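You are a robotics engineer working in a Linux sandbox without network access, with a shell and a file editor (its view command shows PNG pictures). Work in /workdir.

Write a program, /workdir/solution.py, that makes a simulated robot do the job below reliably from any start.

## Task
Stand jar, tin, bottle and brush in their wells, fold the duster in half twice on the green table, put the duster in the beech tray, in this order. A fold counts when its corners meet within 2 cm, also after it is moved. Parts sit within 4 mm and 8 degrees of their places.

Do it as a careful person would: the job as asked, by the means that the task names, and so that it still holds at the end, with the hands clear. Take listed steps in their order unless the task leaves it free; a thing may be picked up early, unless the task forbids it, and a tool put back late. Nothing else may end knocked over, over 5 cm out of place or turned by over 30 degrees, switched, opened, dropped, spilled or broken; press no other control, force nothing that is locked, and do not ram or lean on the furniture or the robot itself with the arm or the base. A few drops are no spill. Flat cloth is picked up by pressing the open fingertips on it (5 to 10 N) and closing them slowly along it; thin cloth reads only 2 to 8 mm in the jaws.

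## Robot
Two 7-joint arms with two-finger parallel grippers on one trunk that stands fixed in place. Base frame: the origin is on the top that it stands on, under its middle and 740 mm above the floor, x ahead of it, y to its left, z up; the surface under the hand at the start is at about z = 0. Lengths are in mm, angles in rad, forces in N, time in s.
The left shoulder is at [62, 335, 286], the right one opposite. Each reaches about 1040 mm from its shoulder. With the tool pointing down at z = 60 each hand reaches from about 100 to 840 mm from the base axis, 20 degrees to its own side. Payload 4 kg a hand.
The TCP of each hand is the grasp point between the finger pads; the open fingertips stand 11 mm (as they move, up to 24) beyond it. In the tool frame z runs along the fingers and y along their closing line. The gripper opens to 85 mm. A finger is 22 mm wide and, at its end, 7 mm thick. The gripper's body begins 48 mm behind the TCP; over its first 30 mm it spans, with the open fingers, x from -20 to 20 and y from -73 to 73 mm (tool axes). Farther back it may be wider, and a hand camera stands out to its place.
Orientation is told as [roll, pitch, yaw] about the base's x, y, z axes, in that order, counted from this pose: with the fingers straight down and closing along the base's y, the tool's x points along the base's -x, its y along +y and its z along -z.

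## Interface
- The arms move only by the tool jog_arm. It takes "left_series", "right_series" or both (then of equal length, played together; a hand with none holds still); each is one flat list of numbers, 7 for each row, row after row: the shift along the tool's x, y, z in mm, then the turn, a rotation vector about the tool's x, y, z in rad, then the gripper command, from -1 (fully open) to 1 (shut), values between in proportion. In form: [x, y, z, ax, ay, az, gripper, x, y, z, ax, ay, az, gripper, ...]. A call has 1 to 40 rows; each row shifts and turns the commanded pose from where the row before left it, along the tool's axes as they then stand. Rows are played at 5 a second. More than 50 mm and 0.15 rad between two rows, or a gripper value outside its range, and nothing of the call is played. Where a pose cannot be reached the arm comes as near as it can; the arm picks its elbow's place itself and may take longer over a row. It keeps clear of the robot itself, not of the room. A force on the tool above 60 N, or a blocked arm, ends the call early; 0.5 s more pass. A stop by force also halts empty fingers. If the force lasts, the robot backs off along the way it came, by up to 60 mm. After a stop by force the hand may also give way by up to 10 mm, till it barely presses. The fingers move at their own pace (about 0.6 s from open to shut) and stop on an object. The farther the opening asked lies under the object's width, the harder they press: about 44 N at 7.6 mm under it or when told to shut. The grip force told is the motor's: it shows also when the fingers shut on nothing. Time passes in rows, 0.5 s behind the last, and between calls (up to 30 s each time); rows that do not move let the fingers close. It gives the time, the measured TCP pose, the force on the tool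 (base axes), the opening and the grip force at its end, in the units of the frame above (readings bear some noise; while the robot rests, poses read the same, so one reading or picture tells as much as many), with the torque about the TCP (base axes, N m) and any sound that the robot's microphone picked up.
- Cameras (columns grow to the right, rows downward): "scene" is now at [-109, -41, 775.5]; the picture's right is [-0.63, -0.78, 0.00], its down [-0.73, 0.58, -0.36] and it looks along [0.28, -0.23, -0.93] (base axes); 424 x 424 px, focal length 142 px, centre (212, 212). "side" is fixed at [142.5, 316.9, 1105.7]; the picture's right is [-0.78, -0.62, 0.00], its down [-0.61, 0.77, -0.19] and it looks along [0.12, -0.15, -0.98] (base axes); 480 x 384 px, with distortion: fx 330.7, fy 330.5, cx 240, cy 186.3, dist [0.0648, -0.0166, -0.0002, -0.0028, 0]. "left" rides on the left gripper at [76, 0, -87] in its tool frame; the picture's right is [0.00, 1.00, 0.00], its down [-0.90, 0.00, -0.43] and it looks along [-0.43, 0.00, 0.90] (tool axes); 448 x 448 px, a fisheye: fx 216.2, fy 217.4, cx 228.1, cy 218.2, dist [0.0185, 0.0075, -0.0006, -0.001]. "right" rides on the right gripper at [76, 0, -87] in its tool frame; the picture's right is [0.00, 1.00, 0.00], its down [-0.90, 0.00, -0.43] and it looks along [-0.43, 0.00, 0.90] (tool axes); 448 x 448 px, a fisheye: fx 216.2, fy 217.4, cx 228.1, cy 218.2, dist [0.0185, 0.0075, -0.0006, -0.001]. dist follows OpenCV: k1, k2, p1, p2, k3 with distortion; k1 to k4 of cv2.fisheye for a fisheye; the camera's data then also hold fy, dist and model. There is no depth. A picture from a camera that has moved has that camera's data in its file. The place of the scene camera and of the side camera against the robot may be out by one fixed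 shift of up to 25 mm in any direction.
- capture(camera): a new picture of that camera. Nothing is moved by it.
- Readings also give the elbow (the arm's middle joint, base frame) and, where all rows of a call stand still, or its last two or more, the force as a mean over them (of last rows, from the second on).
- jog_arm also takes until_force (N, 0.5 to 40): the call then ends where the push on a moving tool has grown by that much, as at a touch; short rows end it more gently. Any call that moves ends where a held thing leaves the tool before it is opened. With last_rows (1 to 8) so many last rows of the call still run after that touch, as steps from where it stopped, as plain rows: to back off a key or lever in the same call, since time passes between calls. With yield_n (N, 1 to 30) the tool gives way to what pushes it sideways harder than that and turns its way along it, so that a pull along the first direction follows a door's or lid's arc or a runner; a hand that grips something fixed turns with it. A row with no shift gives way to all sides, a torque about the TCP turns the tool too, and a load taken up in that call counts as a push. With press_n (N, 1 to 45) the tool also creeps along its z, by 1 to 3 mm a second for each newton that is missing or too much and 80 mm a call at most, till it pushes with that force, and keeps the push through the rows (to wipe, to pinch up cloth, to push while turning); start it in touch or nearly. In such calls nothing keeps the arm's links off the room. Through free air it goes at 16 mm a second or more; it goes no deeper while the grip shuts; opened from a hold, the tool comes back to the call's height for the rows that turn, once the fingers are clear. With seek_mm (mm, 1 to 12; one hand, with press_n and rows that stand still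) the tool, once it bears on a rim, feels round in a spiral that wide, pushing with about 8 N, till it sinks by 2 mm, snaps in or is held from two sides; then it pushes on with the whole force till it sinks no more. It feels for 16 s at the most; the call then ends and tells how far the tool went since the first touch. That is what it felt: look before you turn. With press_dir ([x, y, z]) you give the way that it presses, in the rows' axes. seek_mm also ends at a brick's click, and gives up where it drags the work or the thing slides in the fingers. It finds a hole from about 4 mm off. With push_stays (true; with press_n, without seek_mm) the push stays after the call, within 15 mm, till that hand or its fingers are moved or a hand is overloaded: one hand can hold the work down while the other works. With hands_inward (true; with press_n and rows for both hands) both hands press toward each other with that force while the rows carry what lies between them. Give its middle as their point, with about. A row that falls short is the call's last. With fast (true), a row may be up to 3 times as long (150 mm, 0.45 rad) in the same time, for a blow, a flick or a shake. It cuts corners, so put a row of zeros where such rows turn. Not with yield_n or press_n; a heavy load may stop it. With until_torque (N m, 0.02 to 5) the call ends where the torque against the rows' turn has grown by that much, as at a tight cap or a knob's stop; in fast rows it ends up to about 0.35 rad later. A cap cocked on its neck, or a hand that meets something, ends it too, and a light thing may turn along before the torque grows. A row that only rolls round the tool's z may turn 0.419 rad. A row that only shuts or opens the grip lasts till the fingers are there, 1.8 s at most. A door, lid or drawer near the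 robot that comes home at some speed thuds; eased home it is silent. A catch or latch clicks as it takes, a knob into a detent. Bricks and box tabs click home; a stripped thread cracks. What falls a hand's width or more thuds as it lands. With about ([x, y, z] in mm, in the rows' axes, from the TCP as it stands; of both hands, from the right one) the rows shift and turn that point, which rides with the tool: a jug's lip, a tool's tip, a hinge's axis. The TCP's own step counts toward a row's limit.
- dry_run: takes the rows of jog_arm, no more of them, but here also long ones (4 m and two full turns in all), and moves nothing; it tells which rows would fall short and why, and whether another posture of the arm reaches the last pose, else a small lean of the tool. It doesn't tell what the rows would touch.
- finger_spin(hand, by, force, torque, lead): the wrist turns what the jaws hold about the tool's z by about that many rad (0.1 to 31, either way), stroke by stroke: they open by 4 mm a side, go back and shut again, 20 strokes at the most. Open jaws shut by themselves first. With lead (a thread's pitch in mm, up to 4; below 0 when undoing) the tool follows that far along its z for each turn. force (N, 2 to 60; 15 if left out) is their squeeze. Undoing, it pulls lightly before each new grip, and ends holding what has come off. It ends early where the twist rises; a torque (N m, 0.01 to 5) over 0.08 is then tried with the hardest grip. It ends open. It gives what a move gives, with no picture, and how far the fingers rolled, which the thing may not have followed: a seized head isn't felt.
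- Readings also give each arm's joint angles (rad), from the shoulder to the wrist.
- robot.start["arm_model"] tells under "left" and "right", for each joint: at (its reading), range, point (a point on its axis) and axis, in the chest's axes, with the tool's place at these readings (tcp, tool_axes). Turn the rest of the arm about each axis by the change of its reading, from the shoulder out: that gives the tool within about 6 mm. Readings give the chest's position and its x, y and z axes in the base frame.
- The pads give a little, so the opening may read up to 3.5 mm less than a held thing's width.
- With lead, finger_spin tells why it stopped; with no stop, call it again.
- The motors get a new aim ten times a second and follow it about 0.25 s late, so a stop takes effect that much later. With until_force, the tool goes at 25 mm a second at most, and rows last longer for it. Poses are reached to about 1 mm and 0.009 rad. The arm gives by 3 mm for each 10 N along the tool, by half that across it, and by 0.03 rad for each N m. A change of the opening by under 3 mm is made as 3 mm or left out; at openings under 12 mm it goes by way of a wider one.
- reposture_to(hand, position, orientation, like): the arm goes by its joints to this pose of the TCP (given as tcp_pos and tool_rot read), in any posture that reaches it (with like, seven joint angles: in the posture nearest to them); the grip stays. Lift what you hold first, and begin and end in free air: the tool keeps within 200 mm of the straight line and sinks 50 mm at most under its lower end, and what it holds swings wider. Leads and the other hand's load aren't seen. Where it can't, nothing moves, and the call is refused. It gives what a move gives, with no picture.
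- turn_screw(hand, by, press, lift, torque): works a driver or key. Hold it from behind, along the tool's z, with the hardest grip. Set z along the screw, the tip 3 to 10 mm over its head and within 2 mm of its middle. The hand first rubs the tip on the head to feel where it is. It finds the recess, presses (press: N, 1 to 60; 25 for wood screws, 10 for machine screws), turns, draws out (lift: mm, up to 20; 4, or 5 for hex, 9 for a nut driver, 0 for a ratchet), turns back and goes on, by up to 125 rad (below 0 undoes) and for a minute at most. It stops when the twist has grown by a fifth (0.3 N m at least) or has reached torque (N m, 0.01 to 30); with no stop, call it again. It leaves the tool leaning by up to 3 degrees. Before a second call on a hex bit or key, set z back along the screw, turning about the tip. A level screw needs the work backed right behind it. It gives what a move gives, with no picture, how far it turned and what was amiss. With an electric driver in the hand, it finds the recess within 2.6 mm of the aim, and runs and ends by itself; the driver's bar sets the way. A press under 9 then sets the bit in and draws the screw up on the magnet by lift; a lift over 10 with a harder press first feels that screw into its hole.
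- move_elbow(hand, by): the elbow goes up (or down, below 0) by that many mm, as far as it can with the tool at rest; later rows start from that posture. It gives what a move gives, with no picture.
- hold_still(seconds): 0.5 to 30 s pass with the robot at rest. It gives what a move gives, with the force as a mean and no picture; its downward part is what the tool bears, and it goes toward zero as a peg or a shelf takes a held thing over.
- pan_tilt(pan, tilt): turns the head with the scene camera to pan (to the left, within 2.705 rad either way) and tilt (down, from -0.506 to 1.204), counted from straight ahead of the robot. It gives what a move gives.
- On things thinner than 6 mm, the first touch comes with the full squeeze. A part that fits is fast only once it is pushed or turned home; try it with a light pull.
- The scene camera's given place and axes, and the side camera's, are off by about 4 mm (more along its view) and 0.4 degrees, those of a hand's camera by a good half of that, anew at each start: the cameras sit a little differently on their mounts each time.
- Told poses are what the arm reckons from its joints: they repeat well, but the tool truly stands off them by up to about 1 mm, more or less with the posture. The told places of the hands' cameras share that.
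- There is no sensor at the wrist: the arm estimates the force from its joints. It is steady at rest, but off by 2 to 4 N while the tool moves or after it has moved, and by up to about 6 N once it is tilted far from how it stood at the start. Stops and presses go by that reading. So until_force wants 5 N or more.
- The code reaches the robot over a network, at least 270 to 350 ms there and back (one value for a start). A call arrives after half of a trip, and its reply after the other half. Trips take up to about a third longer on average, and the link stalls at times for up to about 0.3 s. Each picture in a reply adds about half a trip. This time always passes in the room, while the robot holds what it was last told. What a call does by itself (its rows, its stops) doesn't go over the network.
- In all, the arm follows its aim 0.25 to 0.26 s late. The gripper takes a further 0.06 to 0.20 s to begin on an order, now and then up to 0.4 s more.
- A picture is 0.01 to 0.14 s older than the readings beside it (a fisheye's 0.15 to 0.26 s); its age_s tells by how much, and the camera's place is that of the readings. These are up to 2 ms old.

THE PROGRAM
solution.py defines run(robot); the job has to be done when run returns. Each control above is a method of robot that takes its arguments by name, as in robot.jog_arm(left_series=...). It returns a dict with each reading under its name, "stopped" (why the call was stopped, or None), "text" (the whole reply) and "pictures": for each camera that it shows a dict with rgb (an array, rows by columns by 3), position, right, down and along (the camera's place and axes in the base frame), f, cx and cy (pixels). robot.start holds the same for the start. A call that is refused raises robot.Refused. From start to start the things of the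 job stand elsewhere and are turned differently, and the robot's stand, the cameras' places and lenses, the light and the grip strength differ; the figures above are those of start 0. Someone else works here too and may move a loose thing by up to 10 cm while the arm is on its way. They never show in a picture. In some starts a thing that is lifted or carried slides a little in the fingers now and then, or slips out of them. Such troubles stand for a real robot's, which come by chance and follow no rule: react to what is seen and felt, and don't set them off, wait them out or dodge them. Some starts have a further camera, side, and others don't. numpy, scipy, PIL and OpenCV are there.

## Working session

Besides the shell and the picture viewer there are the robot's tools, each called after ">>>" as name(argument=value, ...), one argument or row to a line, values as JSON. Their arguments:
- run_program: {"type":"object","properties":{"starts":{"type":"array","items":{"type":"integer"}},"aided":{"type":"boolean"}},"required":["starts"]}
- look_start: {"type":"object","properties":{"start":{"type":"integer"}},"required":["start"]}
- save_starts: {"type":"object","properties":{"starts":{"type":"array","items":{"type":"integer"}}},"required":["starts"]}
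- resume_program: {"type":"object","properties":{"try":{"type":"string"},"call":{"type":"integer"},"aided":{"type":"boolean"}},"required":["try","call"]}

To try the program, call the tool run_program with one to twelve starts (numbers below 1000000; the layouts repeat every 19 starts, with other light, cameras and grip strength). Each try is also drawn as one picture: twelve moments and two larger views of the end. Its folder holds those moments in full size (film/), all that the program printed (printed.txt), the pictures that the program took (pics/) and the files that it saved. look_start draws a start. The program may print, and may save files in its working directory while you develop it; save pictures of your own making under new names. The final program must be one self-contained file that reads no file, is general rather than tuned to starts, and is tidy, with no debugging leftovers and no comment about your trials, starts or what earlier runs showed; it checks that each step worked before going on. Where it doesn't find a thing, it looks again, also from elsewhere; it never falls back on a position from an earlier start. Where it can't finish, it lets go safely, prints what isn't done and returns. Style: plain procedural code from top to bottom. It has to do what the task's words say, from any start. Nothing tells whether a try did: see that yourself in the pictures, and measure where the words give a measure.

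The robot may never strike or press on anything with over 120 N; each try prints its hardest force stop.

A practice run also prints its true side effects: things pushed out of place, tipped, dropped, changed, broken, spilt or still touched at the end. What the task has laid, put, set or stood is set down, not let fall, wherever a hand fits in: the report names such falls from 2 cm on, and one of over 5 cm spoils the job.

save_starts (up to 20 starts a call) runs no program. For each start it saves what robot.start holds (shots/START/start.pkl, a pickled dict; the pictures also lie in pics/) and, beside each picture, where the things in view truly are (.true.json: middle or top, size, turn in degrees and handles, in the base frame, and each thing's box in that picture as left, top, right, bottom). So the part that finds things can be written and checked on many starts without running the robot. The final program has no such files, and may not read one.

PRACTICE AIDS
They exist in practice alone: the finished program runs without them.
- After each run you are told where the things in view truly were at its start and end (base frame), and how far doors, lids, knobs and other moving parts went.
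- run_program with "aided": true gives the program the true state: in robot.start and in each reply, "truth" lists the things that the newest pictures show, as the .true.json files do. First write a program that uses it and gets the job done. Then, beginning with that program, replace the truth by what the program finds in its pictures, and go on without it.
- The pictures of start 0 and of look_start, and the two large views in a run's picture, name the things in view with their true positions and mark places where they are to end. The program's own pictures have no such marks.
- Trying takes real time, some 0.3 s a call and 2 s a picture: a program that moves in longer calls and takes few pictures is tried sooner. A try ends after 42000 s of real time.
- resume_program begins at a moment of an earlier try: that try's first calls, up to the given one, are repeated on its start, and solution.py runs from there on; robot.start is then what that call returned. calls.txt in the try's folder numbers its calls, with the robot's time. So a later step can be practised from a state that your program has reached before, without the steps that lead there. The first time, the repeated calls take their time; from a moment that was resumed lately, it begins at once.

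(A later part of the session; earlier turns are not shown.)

```bash
cd /workdir && cat src/g_duster_sight.py src/i_stow.py
```

```text
# ---------------------------------------------------------------- seeing the duster

# The duster is a square with a white stripe along each edge; near each corner two stripes cross.
DUSTER, HEM = 312.0, 24.0
CROSSES_APART = DUSTER - 2 * HEM
STRIPE_ANGLES = np.radians(np.arange(0, 180, 5))


def slid(image, offset):
    """The image of a 2 mm grid, read at this offset from each of its points."""
    matrix = np.float32([[1, 0, offset[1] / 2], [0, 1, offset[0] / 2]])
    return cv2.warpAffine(image, matrix, image.shape[::-1], flags=cv2.INTER_LINEAR | cv2.WARP_INVERSE_MAP)


def read_at(sight, image, points):
    """The values of one of the sight's images at these points."""
    return sample(image, (np.asarray(points) - sight["points"][0, 0])[..., 1::-1] / 2)


def stripes_of(rgb, blue):
    """For each direction, how surely each point lies on a white stripe with blue cloth beside it."""
    red = np.log(rgb[..., 0] + 6)
    warmth = red - np.log(rgb[..., 2] + 6)
    maps = []
    for way in heading(STRIPE_ANGLES):
        lines = [sum(slid(image, way * s) for s in (-4, 0, 4)) / 3 for image in (red, warmth, blue)]
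        reds, warmths, blues = ([slid(line, across(way) * s) for s in (-10, 10)] for line in lines)
        maps.append(np.clip((lines[0] - np.maximum(*reds)) / 0.3, 0, 1) * np.maximum(*blues)
                    * np.clip((lines[1] - np.minimum(*warmths) - 0.1) / 0.2, 0, 1) * above(-lines[1], -0.25, 0.05))
    return np.array(maps, np.float32)


def follow_stripe(sight, ridges, point, angle):
    """Points along the stripe from this point on, in this direction, 4 mm apart."""
    turns, asides = (a.ravel() for a in np.meshgrid(np.radians([0, -5, 5, -10, 10, -15, 15]), [0, -1, 1]))
    points, last_seen = [point], 0
    while len(points) - last_seen < 6 and len(points) < 85:
        ways = heading(angle + turns)
        steps = points[-1] + 4 * ways + across(ways) * asides[:, None]
        row, column = np.clip((steps - sight["points"][0, 0])[:, :2].T / 2, 0, len(sight["points"]) - 1)
        layer = np.round((angle + turns) / STRIPE_ANGLES[1]) % len(STRIPE_ANGLES)
        scores = ndimage.map_coordinates(ridges, [layer, row, column], order=1)
        best = np.argmax(scores - 0.25 * np.abs(turns) - 0.01 * np.abs(asides)) if scores.max() > 0.33 else 0
        points.append(steps[best])
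        angle += turns[best] / 2
        if scores[best] > 0.33:
            last_seen = len(points) - 1
    return points[:last_seen + 1]


def straight_part(trace):
    """The longest part of a trace that keeps to one direction."""
    ways = unit(trace[4:] - trace[:-4])
    for count in range(min(len(ways), int(DUSTER / 4) - 2), 0, -1):
        for first in range(len(ways) - count + 1):
            part = trace[first:first + count + 4]
            if (ways[first:first + count] @ unit(part[-1] - part[0])).min() > 0.85:
                return part
    return trace


def traces_of(sight):
    """The visible pieces of stripe, longest first, each as a row of points 4 mm apart."""
    ridges = np.array([cv2.GaussianBlur(layer, (0, 0), 1.3) for layer in sight["stripes"]])
    strength = ridges.max(0) * ndimage.binary_dilation(sight["mask"], iterations=3)
    unused, traces = np.ones_like(strength), []
    for _ in range(30):
        index = np.unravel_index(np.argmax(strength * unused), strength.shape)
        if strength[index] * unused[index] < 0.55:
            break
        angle = np.angle(np.sum(ridges[(slice(None), *index)] ** 2 * np.exp(2j * STRIPE_ANGLES))) / 2
        point = at_height(sight["points"][index])
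        trace = follow_stripe(sight, ridges, point, angle + np.pi)[::-1] + follow_stripe(sight, ridges, point, angle)[1:]
        trace = straight_part(np.array(trace))
        if len(trace) > 10 and read_at(sight, unused, trace).mean() > 0.4 and read_at(sight, strength, trace).mean() > 0.55:
            traces.append(trace)
        for near in (point, *trace):
            cv2.circle(unused, tuple(int(v) for v in np.round((near - sight["points"][0, 0])[1::-1] / 2)), 4, 0, -1)
    return sorted(traces, key=len, reverse=True)


def crosses_of(sight):
    """The corners that lie open, best first: (score, the cross's place, the two directions of its long arms)."""
    stripes, count = sight["stripes"], len(STRIPE_ANGLES)
    arms = []
    for index, way in enumerate(heading(np.r_[STRIPE_ANGLES, STRIPE_ANGLES + np.pi])):
        exact = stripes[index % count]
        loose = ndimage.maximum_filter(np.max([stripes[(index + turn_by) % count] for turn_by in (-2, 0, 2)], 0), 3)
        long_arm = (slid(loose, way * 30) + slid(loose, way * 44)) / 2
        arms.append((slid(exact, way * -14) + 0.02) * (slid(exact, way * 14) + 0.02) * (0.15 + 0.85 * long_arm)
                    * (1 - 0.8 * slid(exact, way * -36)))
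    scores = np.array([(arms[index] * arms[(index + count // 2) % (2 * count)]) ** 0.25 for index in range(2 * count)])
    best, turns = scores.max(0) * sight["mask"], scores.argmax(0)
    crosses = []
    while best.max() > 0.5 and len(crosses) < 5:
        index = np.unravel_index(np.argmax(best), best.shape)
        distance = norm(sight["points"] - sight["points"][index])
        weights = np.maximum(best - 0.6 * best[index], 0) * (distance < 7)
        way = heading(turns[index] * np.pi / count)
        crosses.append((float(best[index]), at_height(np.tensordot(weights, sight["points"], 2) / weights.sum()),
                        np.array([way, across(way)])))
        best = best * (distance > 18)
    return crosses


def read_duster(view, middle, z=3.0):
    """What a view shows of the duster: its outline, its stripes and its open corners. None if it is not there."""
    points = grid(middle, 320, 2, z)
    pixels = project(view, points)
    seen = sample(view["free"], pixels) > 0.9
    blue = (sample(view["blue"], pixels) * (seen & (box_distance(points, scene["table"]) < 80))).astype(np.float32)
    sight = {"points": points, "view": view, "stripes": stripes_of(sample(view["rgb"], pixels), blue)}
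    disc = cv2.getStructuringElement(cv2.MORPH_ELLIPSE, (9, 9))
    mask = cv2.morphologyEx(cv2.medianBlur((blue > 0.5).astype(np.uint8), 3), cv2.MORPH_CLOSE, disc)
    sight["mask"] = mask = ndimage.binary_fill_holes(largest_part(mask))
    sight["area"] = 4.0 * mask.sum() / DUSTER ** 2
    if sight["area"] < 0.05:
        return None
    sight["whole"] = seen[ndimage.binary_dilation(mask, iterations=3)].all() and not (mask[[0, -1]].any() or mask[:, [0, -1]].any())
    sight["outline"] = at_height(points[mask & ~ndimage.binary_erosion(mask)])
    centre, size, degrees = cv2.minAreaRect(sight["outline"][:, :2].astype(np.float32))
    sight["box"] = at_height(centre), math.radians(degrees), *size
    sight["crosses"], sight["traces"] = crosses_of(sight), traces_of(sight)
    return sight


def look_at_duster(distance=400.0, thickness=3.0):
    """Look straight down on all of the duster."""
    sight = None
    for attempt in range(4):
        middle = scene["solids"]["duster"][0][0]
        view = look_at(middle, distance + 40 * attempt)
        sight = read_duster(view, middle, thickness + ground(middle))
        if sight is None:
            find_duster(sweep_table(), scene["table"][0], 750)
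            continue
        scene["solids"]["duster"] = sight["box"], 60.0
        if sight["whole"] and norm(sight["box"][0] - middle) < distance / 4:
            break
    if sight is None:
        raise Trouble("the duster cannot be made out")
    report(sight)  # DEBUG
    return sight


def extent(sight, start, way, breadth=30.0):
    """How far the duster reaches from a point along a direction."""
    lines = start + across(way) * np.linspace(-breadth / 2, breadth / 2, 7)[:, None, None] + way * np.arange(0.5, 330)[:, None]
    return read_at(sight, sight["mask"].astype(np.float32), lines).sum(-1).mean()


def stripe_at(sight, point, way, reach=20.0):
    """How far along `way` from the point a stripe runs across; NaN if none does."""
    steps = np.arange(-reach, reach + 0.5)
    layers = (round(angle_of(across(way)) / STRIPE_ANGLES[1]) + np.arange(-3, 4)) % len(STRIPE_ANGLES)
    lines = point + across(way) * np.linspace(-10, 10, 5)[:, None, None] + way * steps[:, None]
    values = read_at(sight, sight["stripes"][layers].max(0), lines).mean(0)
    weights = np.maximum(values - 0.5 * values.max(), 0) * (np.abs(steps - steps[np.argmax(values)]) < 8)
    return weights @ steps / weights.sum() if values.max() > 0.35 else np.nan


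def sharp_corners(sight):
    """The crosses of the corners whose tips lie flat. A tip that is curled over would stay so, hidden, in the folds."""
    mask = ndimage.gaussian_filter(sight["mask"].astype(np.float32), 0.5)
    places = []
    for _, place, ways in sight["crosses"]:
        outward = -unit(ways.sum(0))
        lines = place + outward * np.arange(0.5, 50)[:, None] + across(outward) * np.linspace(-14, 14, 15)[:, None, None]
        print("tip", place.round(), read_at(sight, mask, lines).sum(-1).max().round(1))  # DEBUG
        if 27 < read_at(sight, mask, lines).sum(-1).max() < 42:
            places.append(place)
    return places


def middle_lines(sight, crosses):
    """The middle lines that can be told from a straight edge of the spread duster between two of these crosses.

    Each is: how far it is in doubt, its points on the two side stripes, and the way from the straight edge to it.
    """
    lines = []
    for a, b in itertools.combinations(crosses, 2):
        if abs(norm(b - a) - CROSSES_APART) > 9:
            continue
        middle, along = (a + b) / 2, unit(b - a)
        inward = across(along) * np.sign(across(along) @ (sight["box"][0] - middle))
        places = middle + along * np.array([-70, 0, 70])[:, None] + inward * np.array([0, CROSSES_APART])[:, None, None]
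        near, far = (np.array([stripe_at(sight, place, inward, 30) for place in row]) for row in places)
        far[box_distance(places[1], scene["table"]) > -8] = 0
        points = np.array([a, b]) + inward * (CROSSES_APART / 2 + np.mean(near) / 2 + np.minimum(far[[0, 2], None], 0) / 4)
        if np.isnan(points).any():
            continue
        sides = np.array([stripe_at(sight, point, way) for point, way in zip(points, (-along, along))])
        points = points + np.array([-along, along]) * np.nan_to_num(sides)[:, None]
        hems = np.array([extent(sight, point, way) for point, way in zip(points, (-along, along))])
        doubts = [np.abs(near).max(), np.abs(far).max() / 2, abs(norm(b - a) - CROSSES_APART), abs(sides.sum()) / 2,
                  np.abs(hems - HEM).max() / 2]
        print("line", near.round(1), far.round(1), round(norm(b - a)), sides.round(1), hems.round(1))  # DEBUG
        if not np.isnan(doubts).any():
            lines.append((max(doubts), points, inward))
    return lines


def half_of(sight):
    """Measure the duster after one fold. None if it does not look like that."""
    middle, angle, length, width = sight["box"]
    if not (0.43 < sight["area"] < 0.6 and 295 < max(length, width) < 345 and 140 < min(length, width) < 195):
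        return None
    for inward in heading(angle + np.array([0, np.pi]) + np.pi / 2 * (length > width)):
        points = middle - inward * 54 + across(inward) * np.array([-90, 90])[:, None]
        points = points + inward * np.array([[stripe_at(sight, point, inward, 25)] for point in points])
        if not np.isnan(points).any():
            break
    else:
        return None
    base, along = points.mean(0), unit(points[1] - points[0])
    inward = -across(along)
    depths, hems = (np.array([extent(sight, base + along * s, way) for s in (-105, 0, 105)]) for way in (inward, -inward))
    ends = np.array([[extent(sight, base + inward * s, way) for way in (-along, along)] for s in (25, 100)])
    sides = np.array([[stripe_at(sight, base + inward * s + way * CROSSES_APART / 2, way) for way in (-along, along)] for s in (25, 100)])
    shifts = (ends[:, 1] - ends[:, 0]) / 2
    half = dict(inward=inward, hem=base + along * shifts[0] - inward * (hems[1] - 1.5),
                fold=base + along * shifts[1] + inward * depths[1], depths=depths, hems=hems, ends=ends, sides=sides)
    half["error"] = max(2 * np.abs(depths - (CROSSES_APART / 2 - 1)).max(), np.abs(ends.sum(1) - DUSTER).max())
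    print("half", depths.round(1), hems.round(1), ends.round(1).tolist(), sides.round(1).tolist())  # DEBUG
    return half


def quarter_of(sight):
    """Measure the duster after two folds. None if it does not look like that."""
    middle, angle, length, width = sight["box"]
    if not (0.19 < sight["area"] < 0.35 and 135 < min(length, width) and max(length, width) < 200):
        return None
    for first in heading(angle + np.arange(4) * np.pi / 2):
        ways = np.array([first, across(first)])
        points = middle + ways[:, None] * 54 + ways[::-1, None] * np.array([-40, 20])[:, None]
        offsets = np.array([[stripe_at(sight, point, way, 25) for point in pair] for pair, way in zip(points, ways)])
        if not np.isnan(offsets).any():
            break
    else:
        return None
    points = points + ways[:, None] * offsets[..., None]
    alongs = unit(points[:, 1] - points[:, 0])
    cross = points[0, 0] + alongs[0] * np.linalg.solve(alongs[:, :2].T, (points[1, 0] - points[0, 0])[:2])[0]
    ways = alongs[::-1]
    depths, hems = (np.array([[extent(sight, cross - side * s, sign * way, 20.0) for s in (0, 50, 100)] for way, side in zip(ways, alongs)])
                    for sign in (-1, 1))
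    closed = -unit(ways.sum(0))
    reach = sight["outline"] @ closed
    quarter = dict(ways=ways, cross=cross, closed=closed, corner=sight["outline"][reach > reach.max() - 3].mean(0), depths=depths, hems=hems)
    quarter["error"] = max(2 * np.abs(depths[:, 0] - CROSSES_APART / 2).max(), np.abs(hems[:, 0] - HEM).max())
    print("quarter", depths.round(1).tolist(), hems.round(1).tolist())  # DEBUG
    return quarter


# ---------------------------------------------------------------- carrying the folded duster

# The folded duster is carried by the middle of its last fold, from which its layers hang as they did in the folding.
# One fingertip stands this far inside the fold. The other starts this far outside it, and scoops the fold up.
SCOOP_INSET, SCOOP_OUTSET = 30.0, 10.0
CARRYING_HEIGHT = 265.0
# The ways of the fingertips, as distances along the duster and heights: up from the scoop; into the tray, from its middle.
PEELING = np.array([(-8.0, 60), (-35, 105), (-80, 140), (-110, 165), (-110, CARRYING_HEIGHT)])
STOWING = np.array([(-190.0, CARRYING_HEIGHT), (-190, 152), (-100, 135), (-50, 110), (0, 75), (33, 45), (56, 14)])
LEAD = 0.2


def scoops(hand, folds, outwards, outset=SCOOP_OUTSET):
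    """The two ways for a hand to scoop up folds that face `outwards`: (costs, the hand's spin, its poses)."""
    options = []
    for spin in (-np.pi / 2, np.pi / 2):
        poses = pinching(hand, folds + outwards * (outset - SCOOP_INSET) / 2, angle_of(outwards) + spin)
        options.append((solo_cost(hand, poses) + footing_cost(poses) + 2 * norm(lean_of(poses[1])) ** 2, spin, poses))
    return options


def tray_lanes():
    """The four ways to draw the duster over the tray's rim and lay it down: the stations, the directions, the costs."""
    tray, angle = scene["solids"]["tray"][0][:2]
    ways = heading(angle + np.arange(4) * np.pi / 2)[:, None]
    outside = tray - ways * np.repeat([145, 190, 235], 3)[:, None] + across(ways) * np.tile([-80, 0, 80], 3)[:, None]
    return at_height(tray + ways * STOWING[:, :1], STOWING[:, 1]), ways[:, 0], lying_cost(outside, False)


def table_lanes(hand):
    """The same for laying it on the table again."""
    ends, ways, costs = lanes(140.0, 110.0, DUSTER / 2 + 30, [hand])
    costs = costs + reach_cost(hand, ends) + reach_cost(hand, ends - ways * 250) + norm(ends - scene["solids"]["duster"][0][0]) / 3000
    ends, ways, costs = best_lanes(ends, ways, costs)
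    tips = laying_tips(ends - ways * 15, ways, 128.0, 110.0)
    return np.concatenate([at_height(tips[:, :1], CARRYING_HEIGHT), tips], 1), ways, costs + stowing_costs(ends, ways) / 2


def plan_laying(hand, spin, sway, tips, ways, costs):
    """The best of these lanes for a hand that holds the duster with this spin, leaning by `sway` along the fold."""
    leans = ways[:, None] * np.linspace(0, LEAD, tips.shape[1])[:, None] + across(ways)[:, None] * sway
    paths = holding(hand, tips, angle_of(ways)[:, None] + spin, leans)
    costs = (costs + 2 * norm(lean_of(paths[1][:, -1]) - leans[:, -1]) ** 2
             + np.max(pose_cost(hand, paths) + 0.03 * wrap(facing_of(paths[1]) - angle_of(tips - SHOULDER[hand])) ** 2
                      + tight(things_gap(in_base(paths, hand_hull(30)), ("duster", "board", "tray")), 8, 30), -1))
    best = np.argmin(costs)
    return dict(cost=costs[best], way=ways[best], path=(paths[0][best], paths[1][best]))


def stowing_costs(folds, outwards):
    """How hard it is to take the folded duster to the tray, if its last fold lies like this."""
    return np.min([costs + plan_laying(hand, spin, 0.0, *tray_lanes())["cost"]
                   for hand in HANDS for costs, spin, _ in scoops(hand, folds, outwards)], 0)


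def plan_carry(fold, outward, to_tray, turned_over):
    """Plan to scoop up the fold and lay the duster in the tray or on the table, with the same face up or with the other."""
    outset = SCOOP_OUTSET
    if ground(fold - outward * DUSTER / 4) == TRAY_FLOOR:
        outset = np.clip(-box_distance(fold, scene["solids"]["tray"][0]) - 21, 0, SCOOP_OUTSET)
    best, sign = {"cost": np.inf}, -1 if turned_over else 1
    for hand in HANDS:
        options = [option for option in scoops(hand, fold, outward, outset) if option[0] < min(best["cost"], 12)]
        free = options and (tray_lanes() if to_tray else table_lanes(hand))
        for cost, spin, take in options:
            plan = plan_laying(hand, sign * spin, sign * lean_of(take[1]) @ across(outward), *free)
            plan.update(cost=plan["cost"] + cost, hand=hand, take=take, outward=outward, opening=SCOOP_INSET + outset)
            best = min(best, plan, key=lambda option: option["cost"])
    return best


def scoop(plan):
    """Pick up the fold. The wrist leans outward, so that the inner fingertip stands on the layers and the outer one beside them."""
    hand, take, outward, width = plan["hand"], plan["take"], plan["outward"], plan["opening"]

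    def pose(opening, height):
        tilt = min(math.asin(6 / (opening + 7)), 0.2)
        axes = tool_axes(facing_of(take[1]), lean_of(take[1]) + outward * tilt)
        rise = height + (opening / 2 + 7) * math.sin(tilt) + 11 * abs(axes[2, 0])
        return tip_pose(tips_of(take) + outward * (opening - width) / 2 + UP * rise, axes, opening)

    go(hand, pose(width, 90), opening=width)
    if not (move(hand, pose(width, 35)) and move(hand, pose(width, 10), until_force=10)
            and jog({hand: [pose(width, -3)] * 3}, pressing=True)):
        arm[hand, "missed"].append(take)
        raise Trouble(f"the {hand} hand cannot reach the duster there")
    openings = [*np.arange(width, 0, -5), 0.0, 0.0, 0.0]
    jog({hand: [pose(opening, -3) for opening in openings]}, {hand: openings}, pressing=True)
    jog({hand: [pose(0.0, height) for height in (3, 8, 25)]})
    arm["lifted"] = [opening_of(hand)]  # DEBUG
    print("scooped", opening_of(hand))  # DEBUG
    if not holds(hand):
        raise Trouble(f"the {hand} hand has not caught the duster")


def carry_folded(sight, quarter, to_tray, turned_over):
    """Take the folded duster by its last fold, and lay it in the tray or anew on the table."""
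    outward = -min(quarter["ways"], key=lambda way: way @ scene["last fold"])
    plan = plan_carry(sight["box"][0] + outward * extent(sight, sight["box"][0], outward), outward, to_tray, turned_over)
    if plan["cost"] > 12:
        raise Trouble("the folded duster cannot be carried from where it lies")
    hand, take, path = plan["hand"], plan["take"], plan["path"]
    print("stow", round(plan["cost"], 2), hand, lean_of(take[1]).round(2), plan["way"].round(2), plan["opening"])  # DEBUG
    arm["plan"] = plan  # DEBUG
    scoop(plan)
    tips = at_height(tips_of(pose_of(hand)) + outward * PEELING[:, :1], PEELING[:, 1])
    carry({hand: holding(hand, tips, facing_of(take[1]), lean_of(take[1]))}, 20.0)
    travel(hand, (path[0][0], path[1][0]), lowest=min(path[0][0, 2], pose_of(hand)[0][2]), step=30.0)
    carry({hand: path}, 20.0)
    scene["last fold"] = plan["way"]
    expect_duster(tips_of(pose_of(hand)) - plan["way"] * STOWING[-1, 0])
    let_go([hand], 30.0, plan["way"] * 0.3)
```

```bash
cd /workdir && cat src/h_duster_moves.py
```

```text
# ---------------------------------------------------------------- handling the duster

PINCH_OPENING = 38.0
# The most that the jaws read on one pinched layer of cloth.
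ONE_LAYER = 2.75
DICE = np.random.default_rng(0)
LEANS = np.arange(-1.2, 1.21, 0.1)
# The stations of the fingertips when hanging cloth is laid down. Its hem is dragged a little as soon as it touches, which
# draws its corners out. Each is: how far from the end, in hanging lengths and in drags, and the height in hanging lengths.
LAY_CURVE = np.array([(1.03, 1.15, 1.15), (1.0, 1.0, 1.01), (0.9, 0.78, 0.9), (0.79, 0.3, 0.79), (0.5, 0.07, 0.5), (0.2, 0, 0.21), (0, 0, 0)])


def reaching(hand, tips, facing, lean, way):
    """The poses with shut fingertips at `tips` that lean by `lean`, and along `way` as far as reach demands."""
    leans = lean[..., None, :] + way[..., None, :] * LEANS[:, None]
    costs = (strain(hand, tip_pose(tips[..., None, :], tool_axes(facing[..., None], leans))) + 0.4 * LEANS ** 2
             + 9 * (norm(leans) > 0.72 + tips[..., 2:] / 600))
    return tip_pose(tips, tool_axes(facing, lean + way * LEANS[np.argmin(costs, -1)][..., None]))


def holding(hand, tips, facing, lean=np.zeros(3)):
    """The poses that hold cloth at `tips`."""
    return reaching(hand, tips, facing + 0 * tips[..., 0], lean, unit(at_height(tips - SHOULDER[hand])))


def pinching(hand, tips, facing, lean=np.zeros(3)):
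    """The poses that pinch cloth under `tips`: they lean only so that both fingertips stay level."""
    return reaching(hand, at_height(tips, ground(tips)), facing, lean, heading(facing))


def tips_of(pose):
    return pose[0] + pose[1][..., 2] * tip_length(0.0)


def over(pose, height, opening):
    """A pinching pose with the fingers this far open and their lowest edges this much higher."""
    return tip_pose(tips_of(pose) + UP * (height + 11 * abs(pose[1][2, 0])), pose[1], opening)


def hand_cost(hand, poses):
    """How hard these poses are for one arm near the cloth; from 1 on they should not be tried."""
    points = in_base(poses, hand_hull(PINCH_OPENING)[::3])
    return (strain(hand, poses) + tight(room_gap(hand, poses), 10, 50) + 0.3 * norm(lean_of(poses[1])) ** 2
            + 0.02 * wrap(facing_of(poses[1]) - angle_of(poses[0] - SHOULDER[hand])) ** 2 + missed_cost(hand, poses)
            + tight(things_gap(points, ("duster", "board")), 8, 30)
            + tight(things_gap(points, set(scene["solids"]) - {"board"}), -1, 2))


def solo_cost(hand, poses):
    """The same while the other arm is parked."""
    return hand_cost(hand, poses) + tight(arm_gap(hand, poses, scene["park"][OTHER[hand]]), 25, 80)


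def pair_cost(poses):
    """The same for both arms together. The hands may come closer to each other than the links, whose places are less sure."""
    gaps = ball_gaps("left", poses["left"], poses["right"])
    links = np.minimum(gaps[..., :11, :].min((-1, -2)), gaps[..., :11].min((-1, -2)))
    return np.maximum(*(hand_cost(hand, poses[hand]) for hand in HANDS)) + tight(gaps.min((-1, -2)), -2, 25) + tight(links, 20, 90)


def footing_cost(poses, opening=PINCH_OPENING):
    """How badly the open fingertips stand at these poses: both should be on the table, and at one height."""
    tips = tips_of(poses)[..., None, :] + poses[1][..., None, :, 1] * np.linspace(-1, 1, 5)[:, None] * (opening / 2 + 7)
    heights = np.array([ground(tips, margin) for margin in (-10, 10)])
    return np.ptp(heights, axis=(0, -1)) / 6 + tight(-box_distance(tips, scene["table"]).max(-1), 0, 10)


def reach_cost(hand, points):
    """A rough and quick measure of how hard it is for a hand to work at these points."""
    offset = at_height(points - SHOULDER[hand])
    return tight(norm(offset), 170, 330) + tight(-norm(offset), -860, -620) + tight(SIDE[hand] * angle_of(offset), -1.55, -1.2)


def lying_cost(points, stays=True):
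    """How bad it is for cloth to lie at these points or, where it does not stay, to be dragged over them."""
    tall = np.min([box_distance(points, scene["solids"][name][0]) for name in ("holder", "tray")], 0)
    uneven = (0.5 * tight(-box_distance(points, scene["table"]), -15, 35)
              + 0.6 * np.minimum(tight(box_distance(points, scene["solids"]["board"][0]), -10, 20), 1.5))
    costs = tight(tall, 0, 35) + tight(feet_gap(points), -5, 30) + np.where(stays, uneven, np.minimum(uneven / 3, 0.4))
    return costs.max(-1) + costs.mean(-1)


def lanes(hang, drag, width, hands):
    """Free lanes in reach of the hands: the middles of their front ends, their directions and their costs."""
    ends = grid(scene["table"][0], 750, 20).reshape(-1, 3)
    ends = ends[(ends[:, 0] > 0) & (lying_cost(ends[:, None]) < 2.5) & (np.max([reach_cost(hand, ends) for hand in hands], 0) < 1.5)]
    backs = np.r_[np.linspace(-HEM, hang + 10, 7), hang + drag * np.array([0.4, 0.7, 1.0])]
    back, aside = (a.ravel()[:, None] for a in np.meshgrid(backs, np.linspace(-width / 2, width / 2, 7)))
    ways = heading(scene["table"][1] + np.arange(36) * np.pi / 18)
    costs = np.array([lying_cost(ends[:, None] - way * back + across(way) * aside, back[:, 0] < hang + 11) for way in ways])
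    return np.broadcast_to(ends, costs.shape + (3,)), np.broadcast_to(ways[:, None], costs.shape + (3,)), costs


def best_lanes(ends, ways, costs, each=5):
    """Keep a few cheap lanes of each direction that lie apart from each other."""
    rows, costs, kept = np.arange(len(costs)), costs.copy(), []
    for _ in range(each):
        columns = np.argmin(costs, 1)
        kept.append((ends[rows, columns], ways[rows, columns], costs[rows, columns]))
        costs[norm(ends - ends[rows, columns, None]) < 35] = np.inf
    ends, ways, costs = (np.concatenate(part) for part in zip(*kept))
    good = costs < costs.min() + 3
    return ends[good], ways[good], costs[good]


def laying_tips(ends, ways, hang, drag):
    """The stations of the fingertips on the lanes."""
    back = hang * LAY_CURVE[:, :1] + drag * LAY_CURVE[:, 1:2]
    return at_height(ends[..., None, :] - ways[..., None, :] * back, np.maximum(hang * LAY_CURVE[:, 2], 11.0))


def holds(hand):
    return arm[hand, "opening"] < 1 and opening_of(hand) > 0.5


def step_aside(poses):
    """One hand is to wait aside while the other swings between its pose and its park. Gives that hand and where it waits."""
    ring = heading(np.arange(12) * np.pi / 6)
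    shifts = np.concatenate([np.zeros((1, 3))] + [ring * far + UP * rise for far in (50, 100, 160) for rise in (0, 120)])
    options = []
    for hand in HANDS:
        other = OTHER[hand]
        sweep = from_polar(other, np.linspace(to_polar(other, poses[other]), to_polar(other, scene["park"][other]), 12))
        steps = shifted(poses[hand], shifts[:, None] * np.array([0.25, 0.6, 1.0])[:, None])
        steps = steps[0], np.broadcast_to(steps[1], steps[0].shape + (3,))
        costs = (pair_cost({hand: steps, other: poses[other]}).max(-1) + norm(shifts) / 400
                 + tight(arm_gap(hand, (steps[0][:, -1:], steps[1][:, -1:]), sweep).min(-1), 20, 110))
        options.append((costs.min(), hand, shifted(poses[hand], shifts[np.argmin(costs)])))
    return min(options, key=lambda option: option[0])[1:]


def approach(poses, opening):
    """Bring one hand, or both, to these poses over the cloth."""
    if len(poses) == 1:
        (hand, pose), = poses.items()
        go(hand, pose, opening=opening)
        return
    hand, wait = step_aside(poses)
    for each, pose in ((hand, wait), (OTHER[hand], poses[OTHER[hand]])):
        (go if each == hand else travel)(each, pose, opening=opening)
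        raise_elbow(each, 40)
    if not move(hand, poses[hand]):
        arm[hand, "missed"] += [poses[hand], shifted(poses[hand], -UP * 90)]
        raise Trouble("the hands cannot come so close to each other")


def part_hands():
    """Take two hands that have worked together out of each other's way."""
    hand, wait = step_aside({hand: pose_of(hand) for hand in HANDS})
    move(hand, wait)
    park(OTHER[hand])


def gather(poses, width, depth):
    """Press the open fingertips on the cloth at these poses, shut them slowly and lift a little."""
    jog({hand: [over(pose, 30, width)] for hand, pose in poses.items()})
    levels = dict.fromkeys(poses, -depth)
    if not jog({hand: [over(pose, -depth, width)] for hand, pose in poses.items()}, pressing=True, until_force=14 + 2 * depth):
        for hand, pose in poses.items():
            if not move(hand, over(pose, -depth, width), until_force=6) and not arm["readings"]["stopped"]:
                arm[hand, "missed"].append(pose)
                raise Trouble(f"the {hand} hand cannot reach the duster there")
            levels[hand] = max(pose_of(hand)[0][2] - over(pose, 0, width)[0][2] - 2, -depth)
    print("pressed", levels, [arm["readings"][hand + "_contact_force"][2] for hand in poses])  # DEBUG
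    openings = [*np.arange(width, 0, -7.5), 0.0, 0.0, 0.0]
    jog({hand: [over(pose, levels[hand] + 0.6 * (1 - opening / width), opening) for opening in openings] for hand, pose in poses.items()},
        dict.fromkeys(poses, openings), pressing=True)
    arm["shut"] = [opening_of(hand) for hand in poses]  # DEBUG
    jog({hand: [over(pose, levels[hand] + height, 0.0) for height in (4, 8, 25)] for hand, pose in poses.items()})
    print("lifted", [opening_of(hand) for hand in poses])  # DEBUG
    arm["lifted"] = [opening_of(hand) for hand in poses]  # DEBUG


def pinch(poses, width=PINCH_OPENING, depth=1.0, tries=3):
    """Bring one hand or both to the cloth and pick it up at these poses. A hand that misses it tries again, farther in."""
    approach({hand: over(pose, 90, width) for hand, pose in poses.items()}, width)
    gather(poses, width, depth)
    for hand, pose in poses.items():
        inward = unit(at_height(scene["solids"]["duster"][0][0] - pose[0]))
        for more in range(1, tries):
            if not holds(hand):
                print("again", hand, more)  # DEBUG
                arm[hand, "opening"] = width + 12
                gather({hand: shifted(pose, inward * 7 * more)}, width + 12, depth + more)
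        if not holds(hand):
            raise Trouble(f"the {hand} hand has not caught the duster")


def check_layers(plan):
    """The first hand's opening tells whether it holds as many layers as it should."""
    if opening_of(plan["first"]) < plan["thickness"]:
        raise Trouble("only the upper layer of the duster comes up")


def carry(paths, step):
    """Take the cloth through the hands' poses. If one of two hands loses it, the other goes on."""
    for _ in range(3):
        jog({hand: list(zip(*path)) for hand, path in paths.items()}, step=step)
        if not any(holds(hand) for hand in paths):
            raise Trouble("the duster has slipped out of the fingers")
        misses = np.max([norm(path[0] - pose_of(hand)[0]) for hand, path in paths.items()], 0)
        if misses[-1] < 12:
            return
        print("carry", arm["readings"]["stopped"], misses.round())  # DEBUG
        ahead = min(np.argmin(misses) + 1, len(misses) - 1)
        if not arm["readings"]["stopped"]:
            for hand, path in paths.items():
                arm[hand, "missed"] += [(path[0][ahead], path[1][ahead])] * (f"{hand} hand out of reach" in arm["readings"]["text"])
        paths = {hand: (path[0][ahead:], path[1][ahead:]) for hand, path in paths.items()}


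def let_go(hands, opening=30.0, ahead=np.zeros(3)):
    """Set the cloth down, open the fingers and draw them out of it, upward and a little ahead."""
    for _ in hands:
        heights = {hand: tips_of(pose_of(hand))[2] - ground(tips_of(pose_of(hand))) for hand in hands}
        if max(heights.values()) > 20:
            jog({hand: [shifted(pose_of(hand), UP * min(14 - heights[hand], 0))] for hand in hands}, until_force=8)
    for hand in hands:
        arm[hand, "opening"] = opening
    jog({hand: [shifted(pose_of(hand), UP * rise + ahead * min(rise, 40)) for rise in (0, 0, 0, 8, 28, 60, 110)] for hand in hands})
    if len(hands) == 2:
        part_hands()


def expect_duster(middle):
    scene["solids"]["duster"] = (at_height(middle), 0.0, 250.0, 250.0), 60.0


def carry_alone(hand, body, path, height, step):
    """Peel the pinched cloth off the table toward its body, swing it over to a lane and lay it along the path."""
    shares = np.array([0.0, 0.2, 0.5, 0.8, 1.0])
    start = tips_of(pose_of(hand))
    carry({hand: holding(hand, at_height(start + (body - start) * shares[:, None], np.linspace(start[2], height, 5)),
                         facing_of(pose_of(hand)[1]))}, step)
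    above_lane = holding(hand, at_height(tips_of(path)[0], height), facing_of(path[1][0]))
    travel(hand, above_lane, lowest=min(above_lane[0][2], pose_of(hand)[0][2]), step=step + 10)
    carry({hand: path}, step)


def pair_takes(points, inwards, style):
    """The ways to pinch at two points, from which the directions `inwards` lead toward each other.

    Each is: its cost, the index of the left hand's point, the hands' spins against those directions,
    how far the wrists lean apart, and the poses.
    """
    takes = []
    close = norm(points[0] - points[1]).min() < 230
    for first, apart in itertools.product((0, 1), (0.0, 0.2) if close else (0.0,)):
        leans = -max(apart, style["tilt"]) * inwards[0], -apart * inwards[1]
        choices = [[(spin, pinching(hand, points[index], angle_of(inwards[index]) + spin, leans[index])) for spin in (0, np.pi)]
                   for hand, index in zip(HANDS, (first, 1 - first))]
        for left, right in itertools.product(*choices):
            poses = {"left": left[1], "right": right[1]}
            tilt = -np.sum(lean_of(poses[HANDS[first]][1]) * inwards[0], -1)
            cost = (pair_cost(poses) + sum(footing_cost(pose, style["opening"]) for pose in poses.values()) + apart
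                    + 50 * style["tilt"] * np.maximum(style["tilt"] - 0.1 - tilt, 0) ** 2)
            takes.append((cost, first, (left[0], right[0]), max(apart, 0.4 * style["tilt"]), poses))
    return takes


def line_cost(middles, ways, style):
    """How hard it is to pinch in this style at both ends of these lines."""
    points = middles - ways * style["span"] / 2, middles + ways * style["span"] / 2
    return np.min([take[0] for take in pair_takes(points, (ways, -ways), style)], 0)


def pair_lanes(style):
    """Good lanes for both hands to lay the cloth on in this style."""
    ends, ways, costs = lanes(style["hang"], style["drag"], style["width"], HANDS)
    for back in (0, style["hang"] + style["drag"]):
        sides = [ends - ways * back + across(ways) * sign * style["span"] / 2 for sign in (1, -1)]
        costs = costs + np.minimum(*(reach_cost("left", a) + reach_cost("right", b) for a, b in (sides, sides[::-1]))) / 2
    return best_lanes(ends, ways, costs + norm(ends - scene["solids"]["duster"][0][0]) / 3000)


def plan_pair(points, inwards, body, style, ends, ways, costs):
    """Plan to lift the cloth at two points, stretch it and lay it on one of the lanes.

    The cloth on the side `body` of the points is to trail behind them.
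    """
    span, hang = style["span"], style["hang"]
    best = {"cost": np.inf}
    lay = laying_tips(ends, ways, hang, style["drag"])
    shares = np.linspace(0, 1, 6)[:-1, None]
    lead = ways[:, None] * style["lead"] * np.r_[0 * shares, np.linspace(0, 1, len(LAY_CURVE))[:, None]]
    top = at_height(np.mean(points, 0) + unit(body) * style["draw"], lay[0, 0, 2])
    arch = UP * 90 * (norm(lay[:, :1] - top) > 200)[..., None] * (shares > 0)
    middles = np.concatenate([top + (lay[:, :1] - top) * shares + arch, lay], 1)
    for take_cost, first, spins, apart, poses in sorted(pair_takes(points, inwards, style), key=lambda take: take[0])[:4]:
        if take_cost > 4 or take_cost + costs.min() > best["cost"]:
            break
        line = unit(points[first] - points[1 - first])
        swings = wrap(angle_of(across(ways) * np.sign(across(line) @ body)) - angle_of(line))
        lines = heading(angle_of(line) + swings[:, None] * np.r_[shares[:, 0], np.ones(len(LAY_CURVE))])
        paths = {hand: holding(hand, middles + lines * SIDE[hand] * span / 2, angle_of(-lines * SIDE[hand]) + spin,
                               lines * SIDE[hand] * (apart + 0.1 * (span < 170)) + lead) for hand, spin in zip(HANDS, spins)}
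        hem = (middles - UP * hang)[:, :5, None] + lines[:, :5, None] * np.linspace(-0.5, 0.5, 7)[:, None] * style["width"]
        total = (take_cost + costs + 1.5 * pair_cost(paths).max(-1) + 0.1 * np.abs(swings)
                 + sum(np.sum((lean_of(path[1][:, -1]) - lead[:, -1]) * ways, -1) ** 2 for path in paths.values())
                 + np.max(tight(things_gap(hem, ("duster", "board", "tray")), 0, 25) + tight(feet_gap(hem).min(-1), -10, 30), -1))
        index = np.argmin(total)
        if total[index] < best["cost"]:
            best = dict(style, cost=total[index], take=poses, first=HANDS[first], middle=ends[index] - ways[index] * hang / 2, way=ways[index],
                        lines=lines[index], paths={hand: (path[0][index], path[1][index]) for hand, path in paths.items()})
    return best


def span_of(poses):
    return norm(tips_of(poses["left"]) - tips_of(poses["right"]))


def lift_and_lay(plan):
    """Pinch with both hands, lift the cloth until it hangs, stretch it until it is taut, and lay it on its lane."""
    def stations(first, last, span):
        slack = plan["lines"][first:last] * (plan["span"] - span) / 2
        return {hand: (path[0][first:last] - SIDE[hand] * slack, path[1][first:last]) for hand, path in plan["paths"].items()}

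    print("pair", round(plan["cost"], 2), round(plan["span"]), [tips_of(plan["take"][hand]).round().tolist() for hand in HANDS], "->",  # DEBUG
          [tips_of(plan["paths"][hand])[-1].round().tolist() for hand in HANDS], plan["way"].round(2))  # DEBUG
    arm["plan"] = plan  # DEBUG
    pinch(plan["take"], plan["opening"], plan["depth"], plan["tries"])
    check_layers(plan)
    span = min(span_of(plan["take"]), plan["span"])
    carry(stations(0, 1, span), plan["step"])
    if span < plan["span"] - 5:
        jog({hand: list(zip(*path)) for hand, path in stations(0, 1, plan["span"]).items()}, until_force=5)
        span = span_of({hand: pose_of(hand) for hand in HANDS}) - 6 * bool(arm["readings"]["stopped"])
        print("taut", round(span), arm["readings"]["stopped"], [(arm["readings"][hand + "_contact_force"], opening_of(hand)) for hand in HANDS])  # DEBUG
    carry(stations(1, 6, span), plan["step"])
    carry(stations(6, None, span), 22)
    expect_duster(plan["middle"])
    let_go(HANDS, plan["release"], plan["way"] * max(plan["lead"], 0))
```

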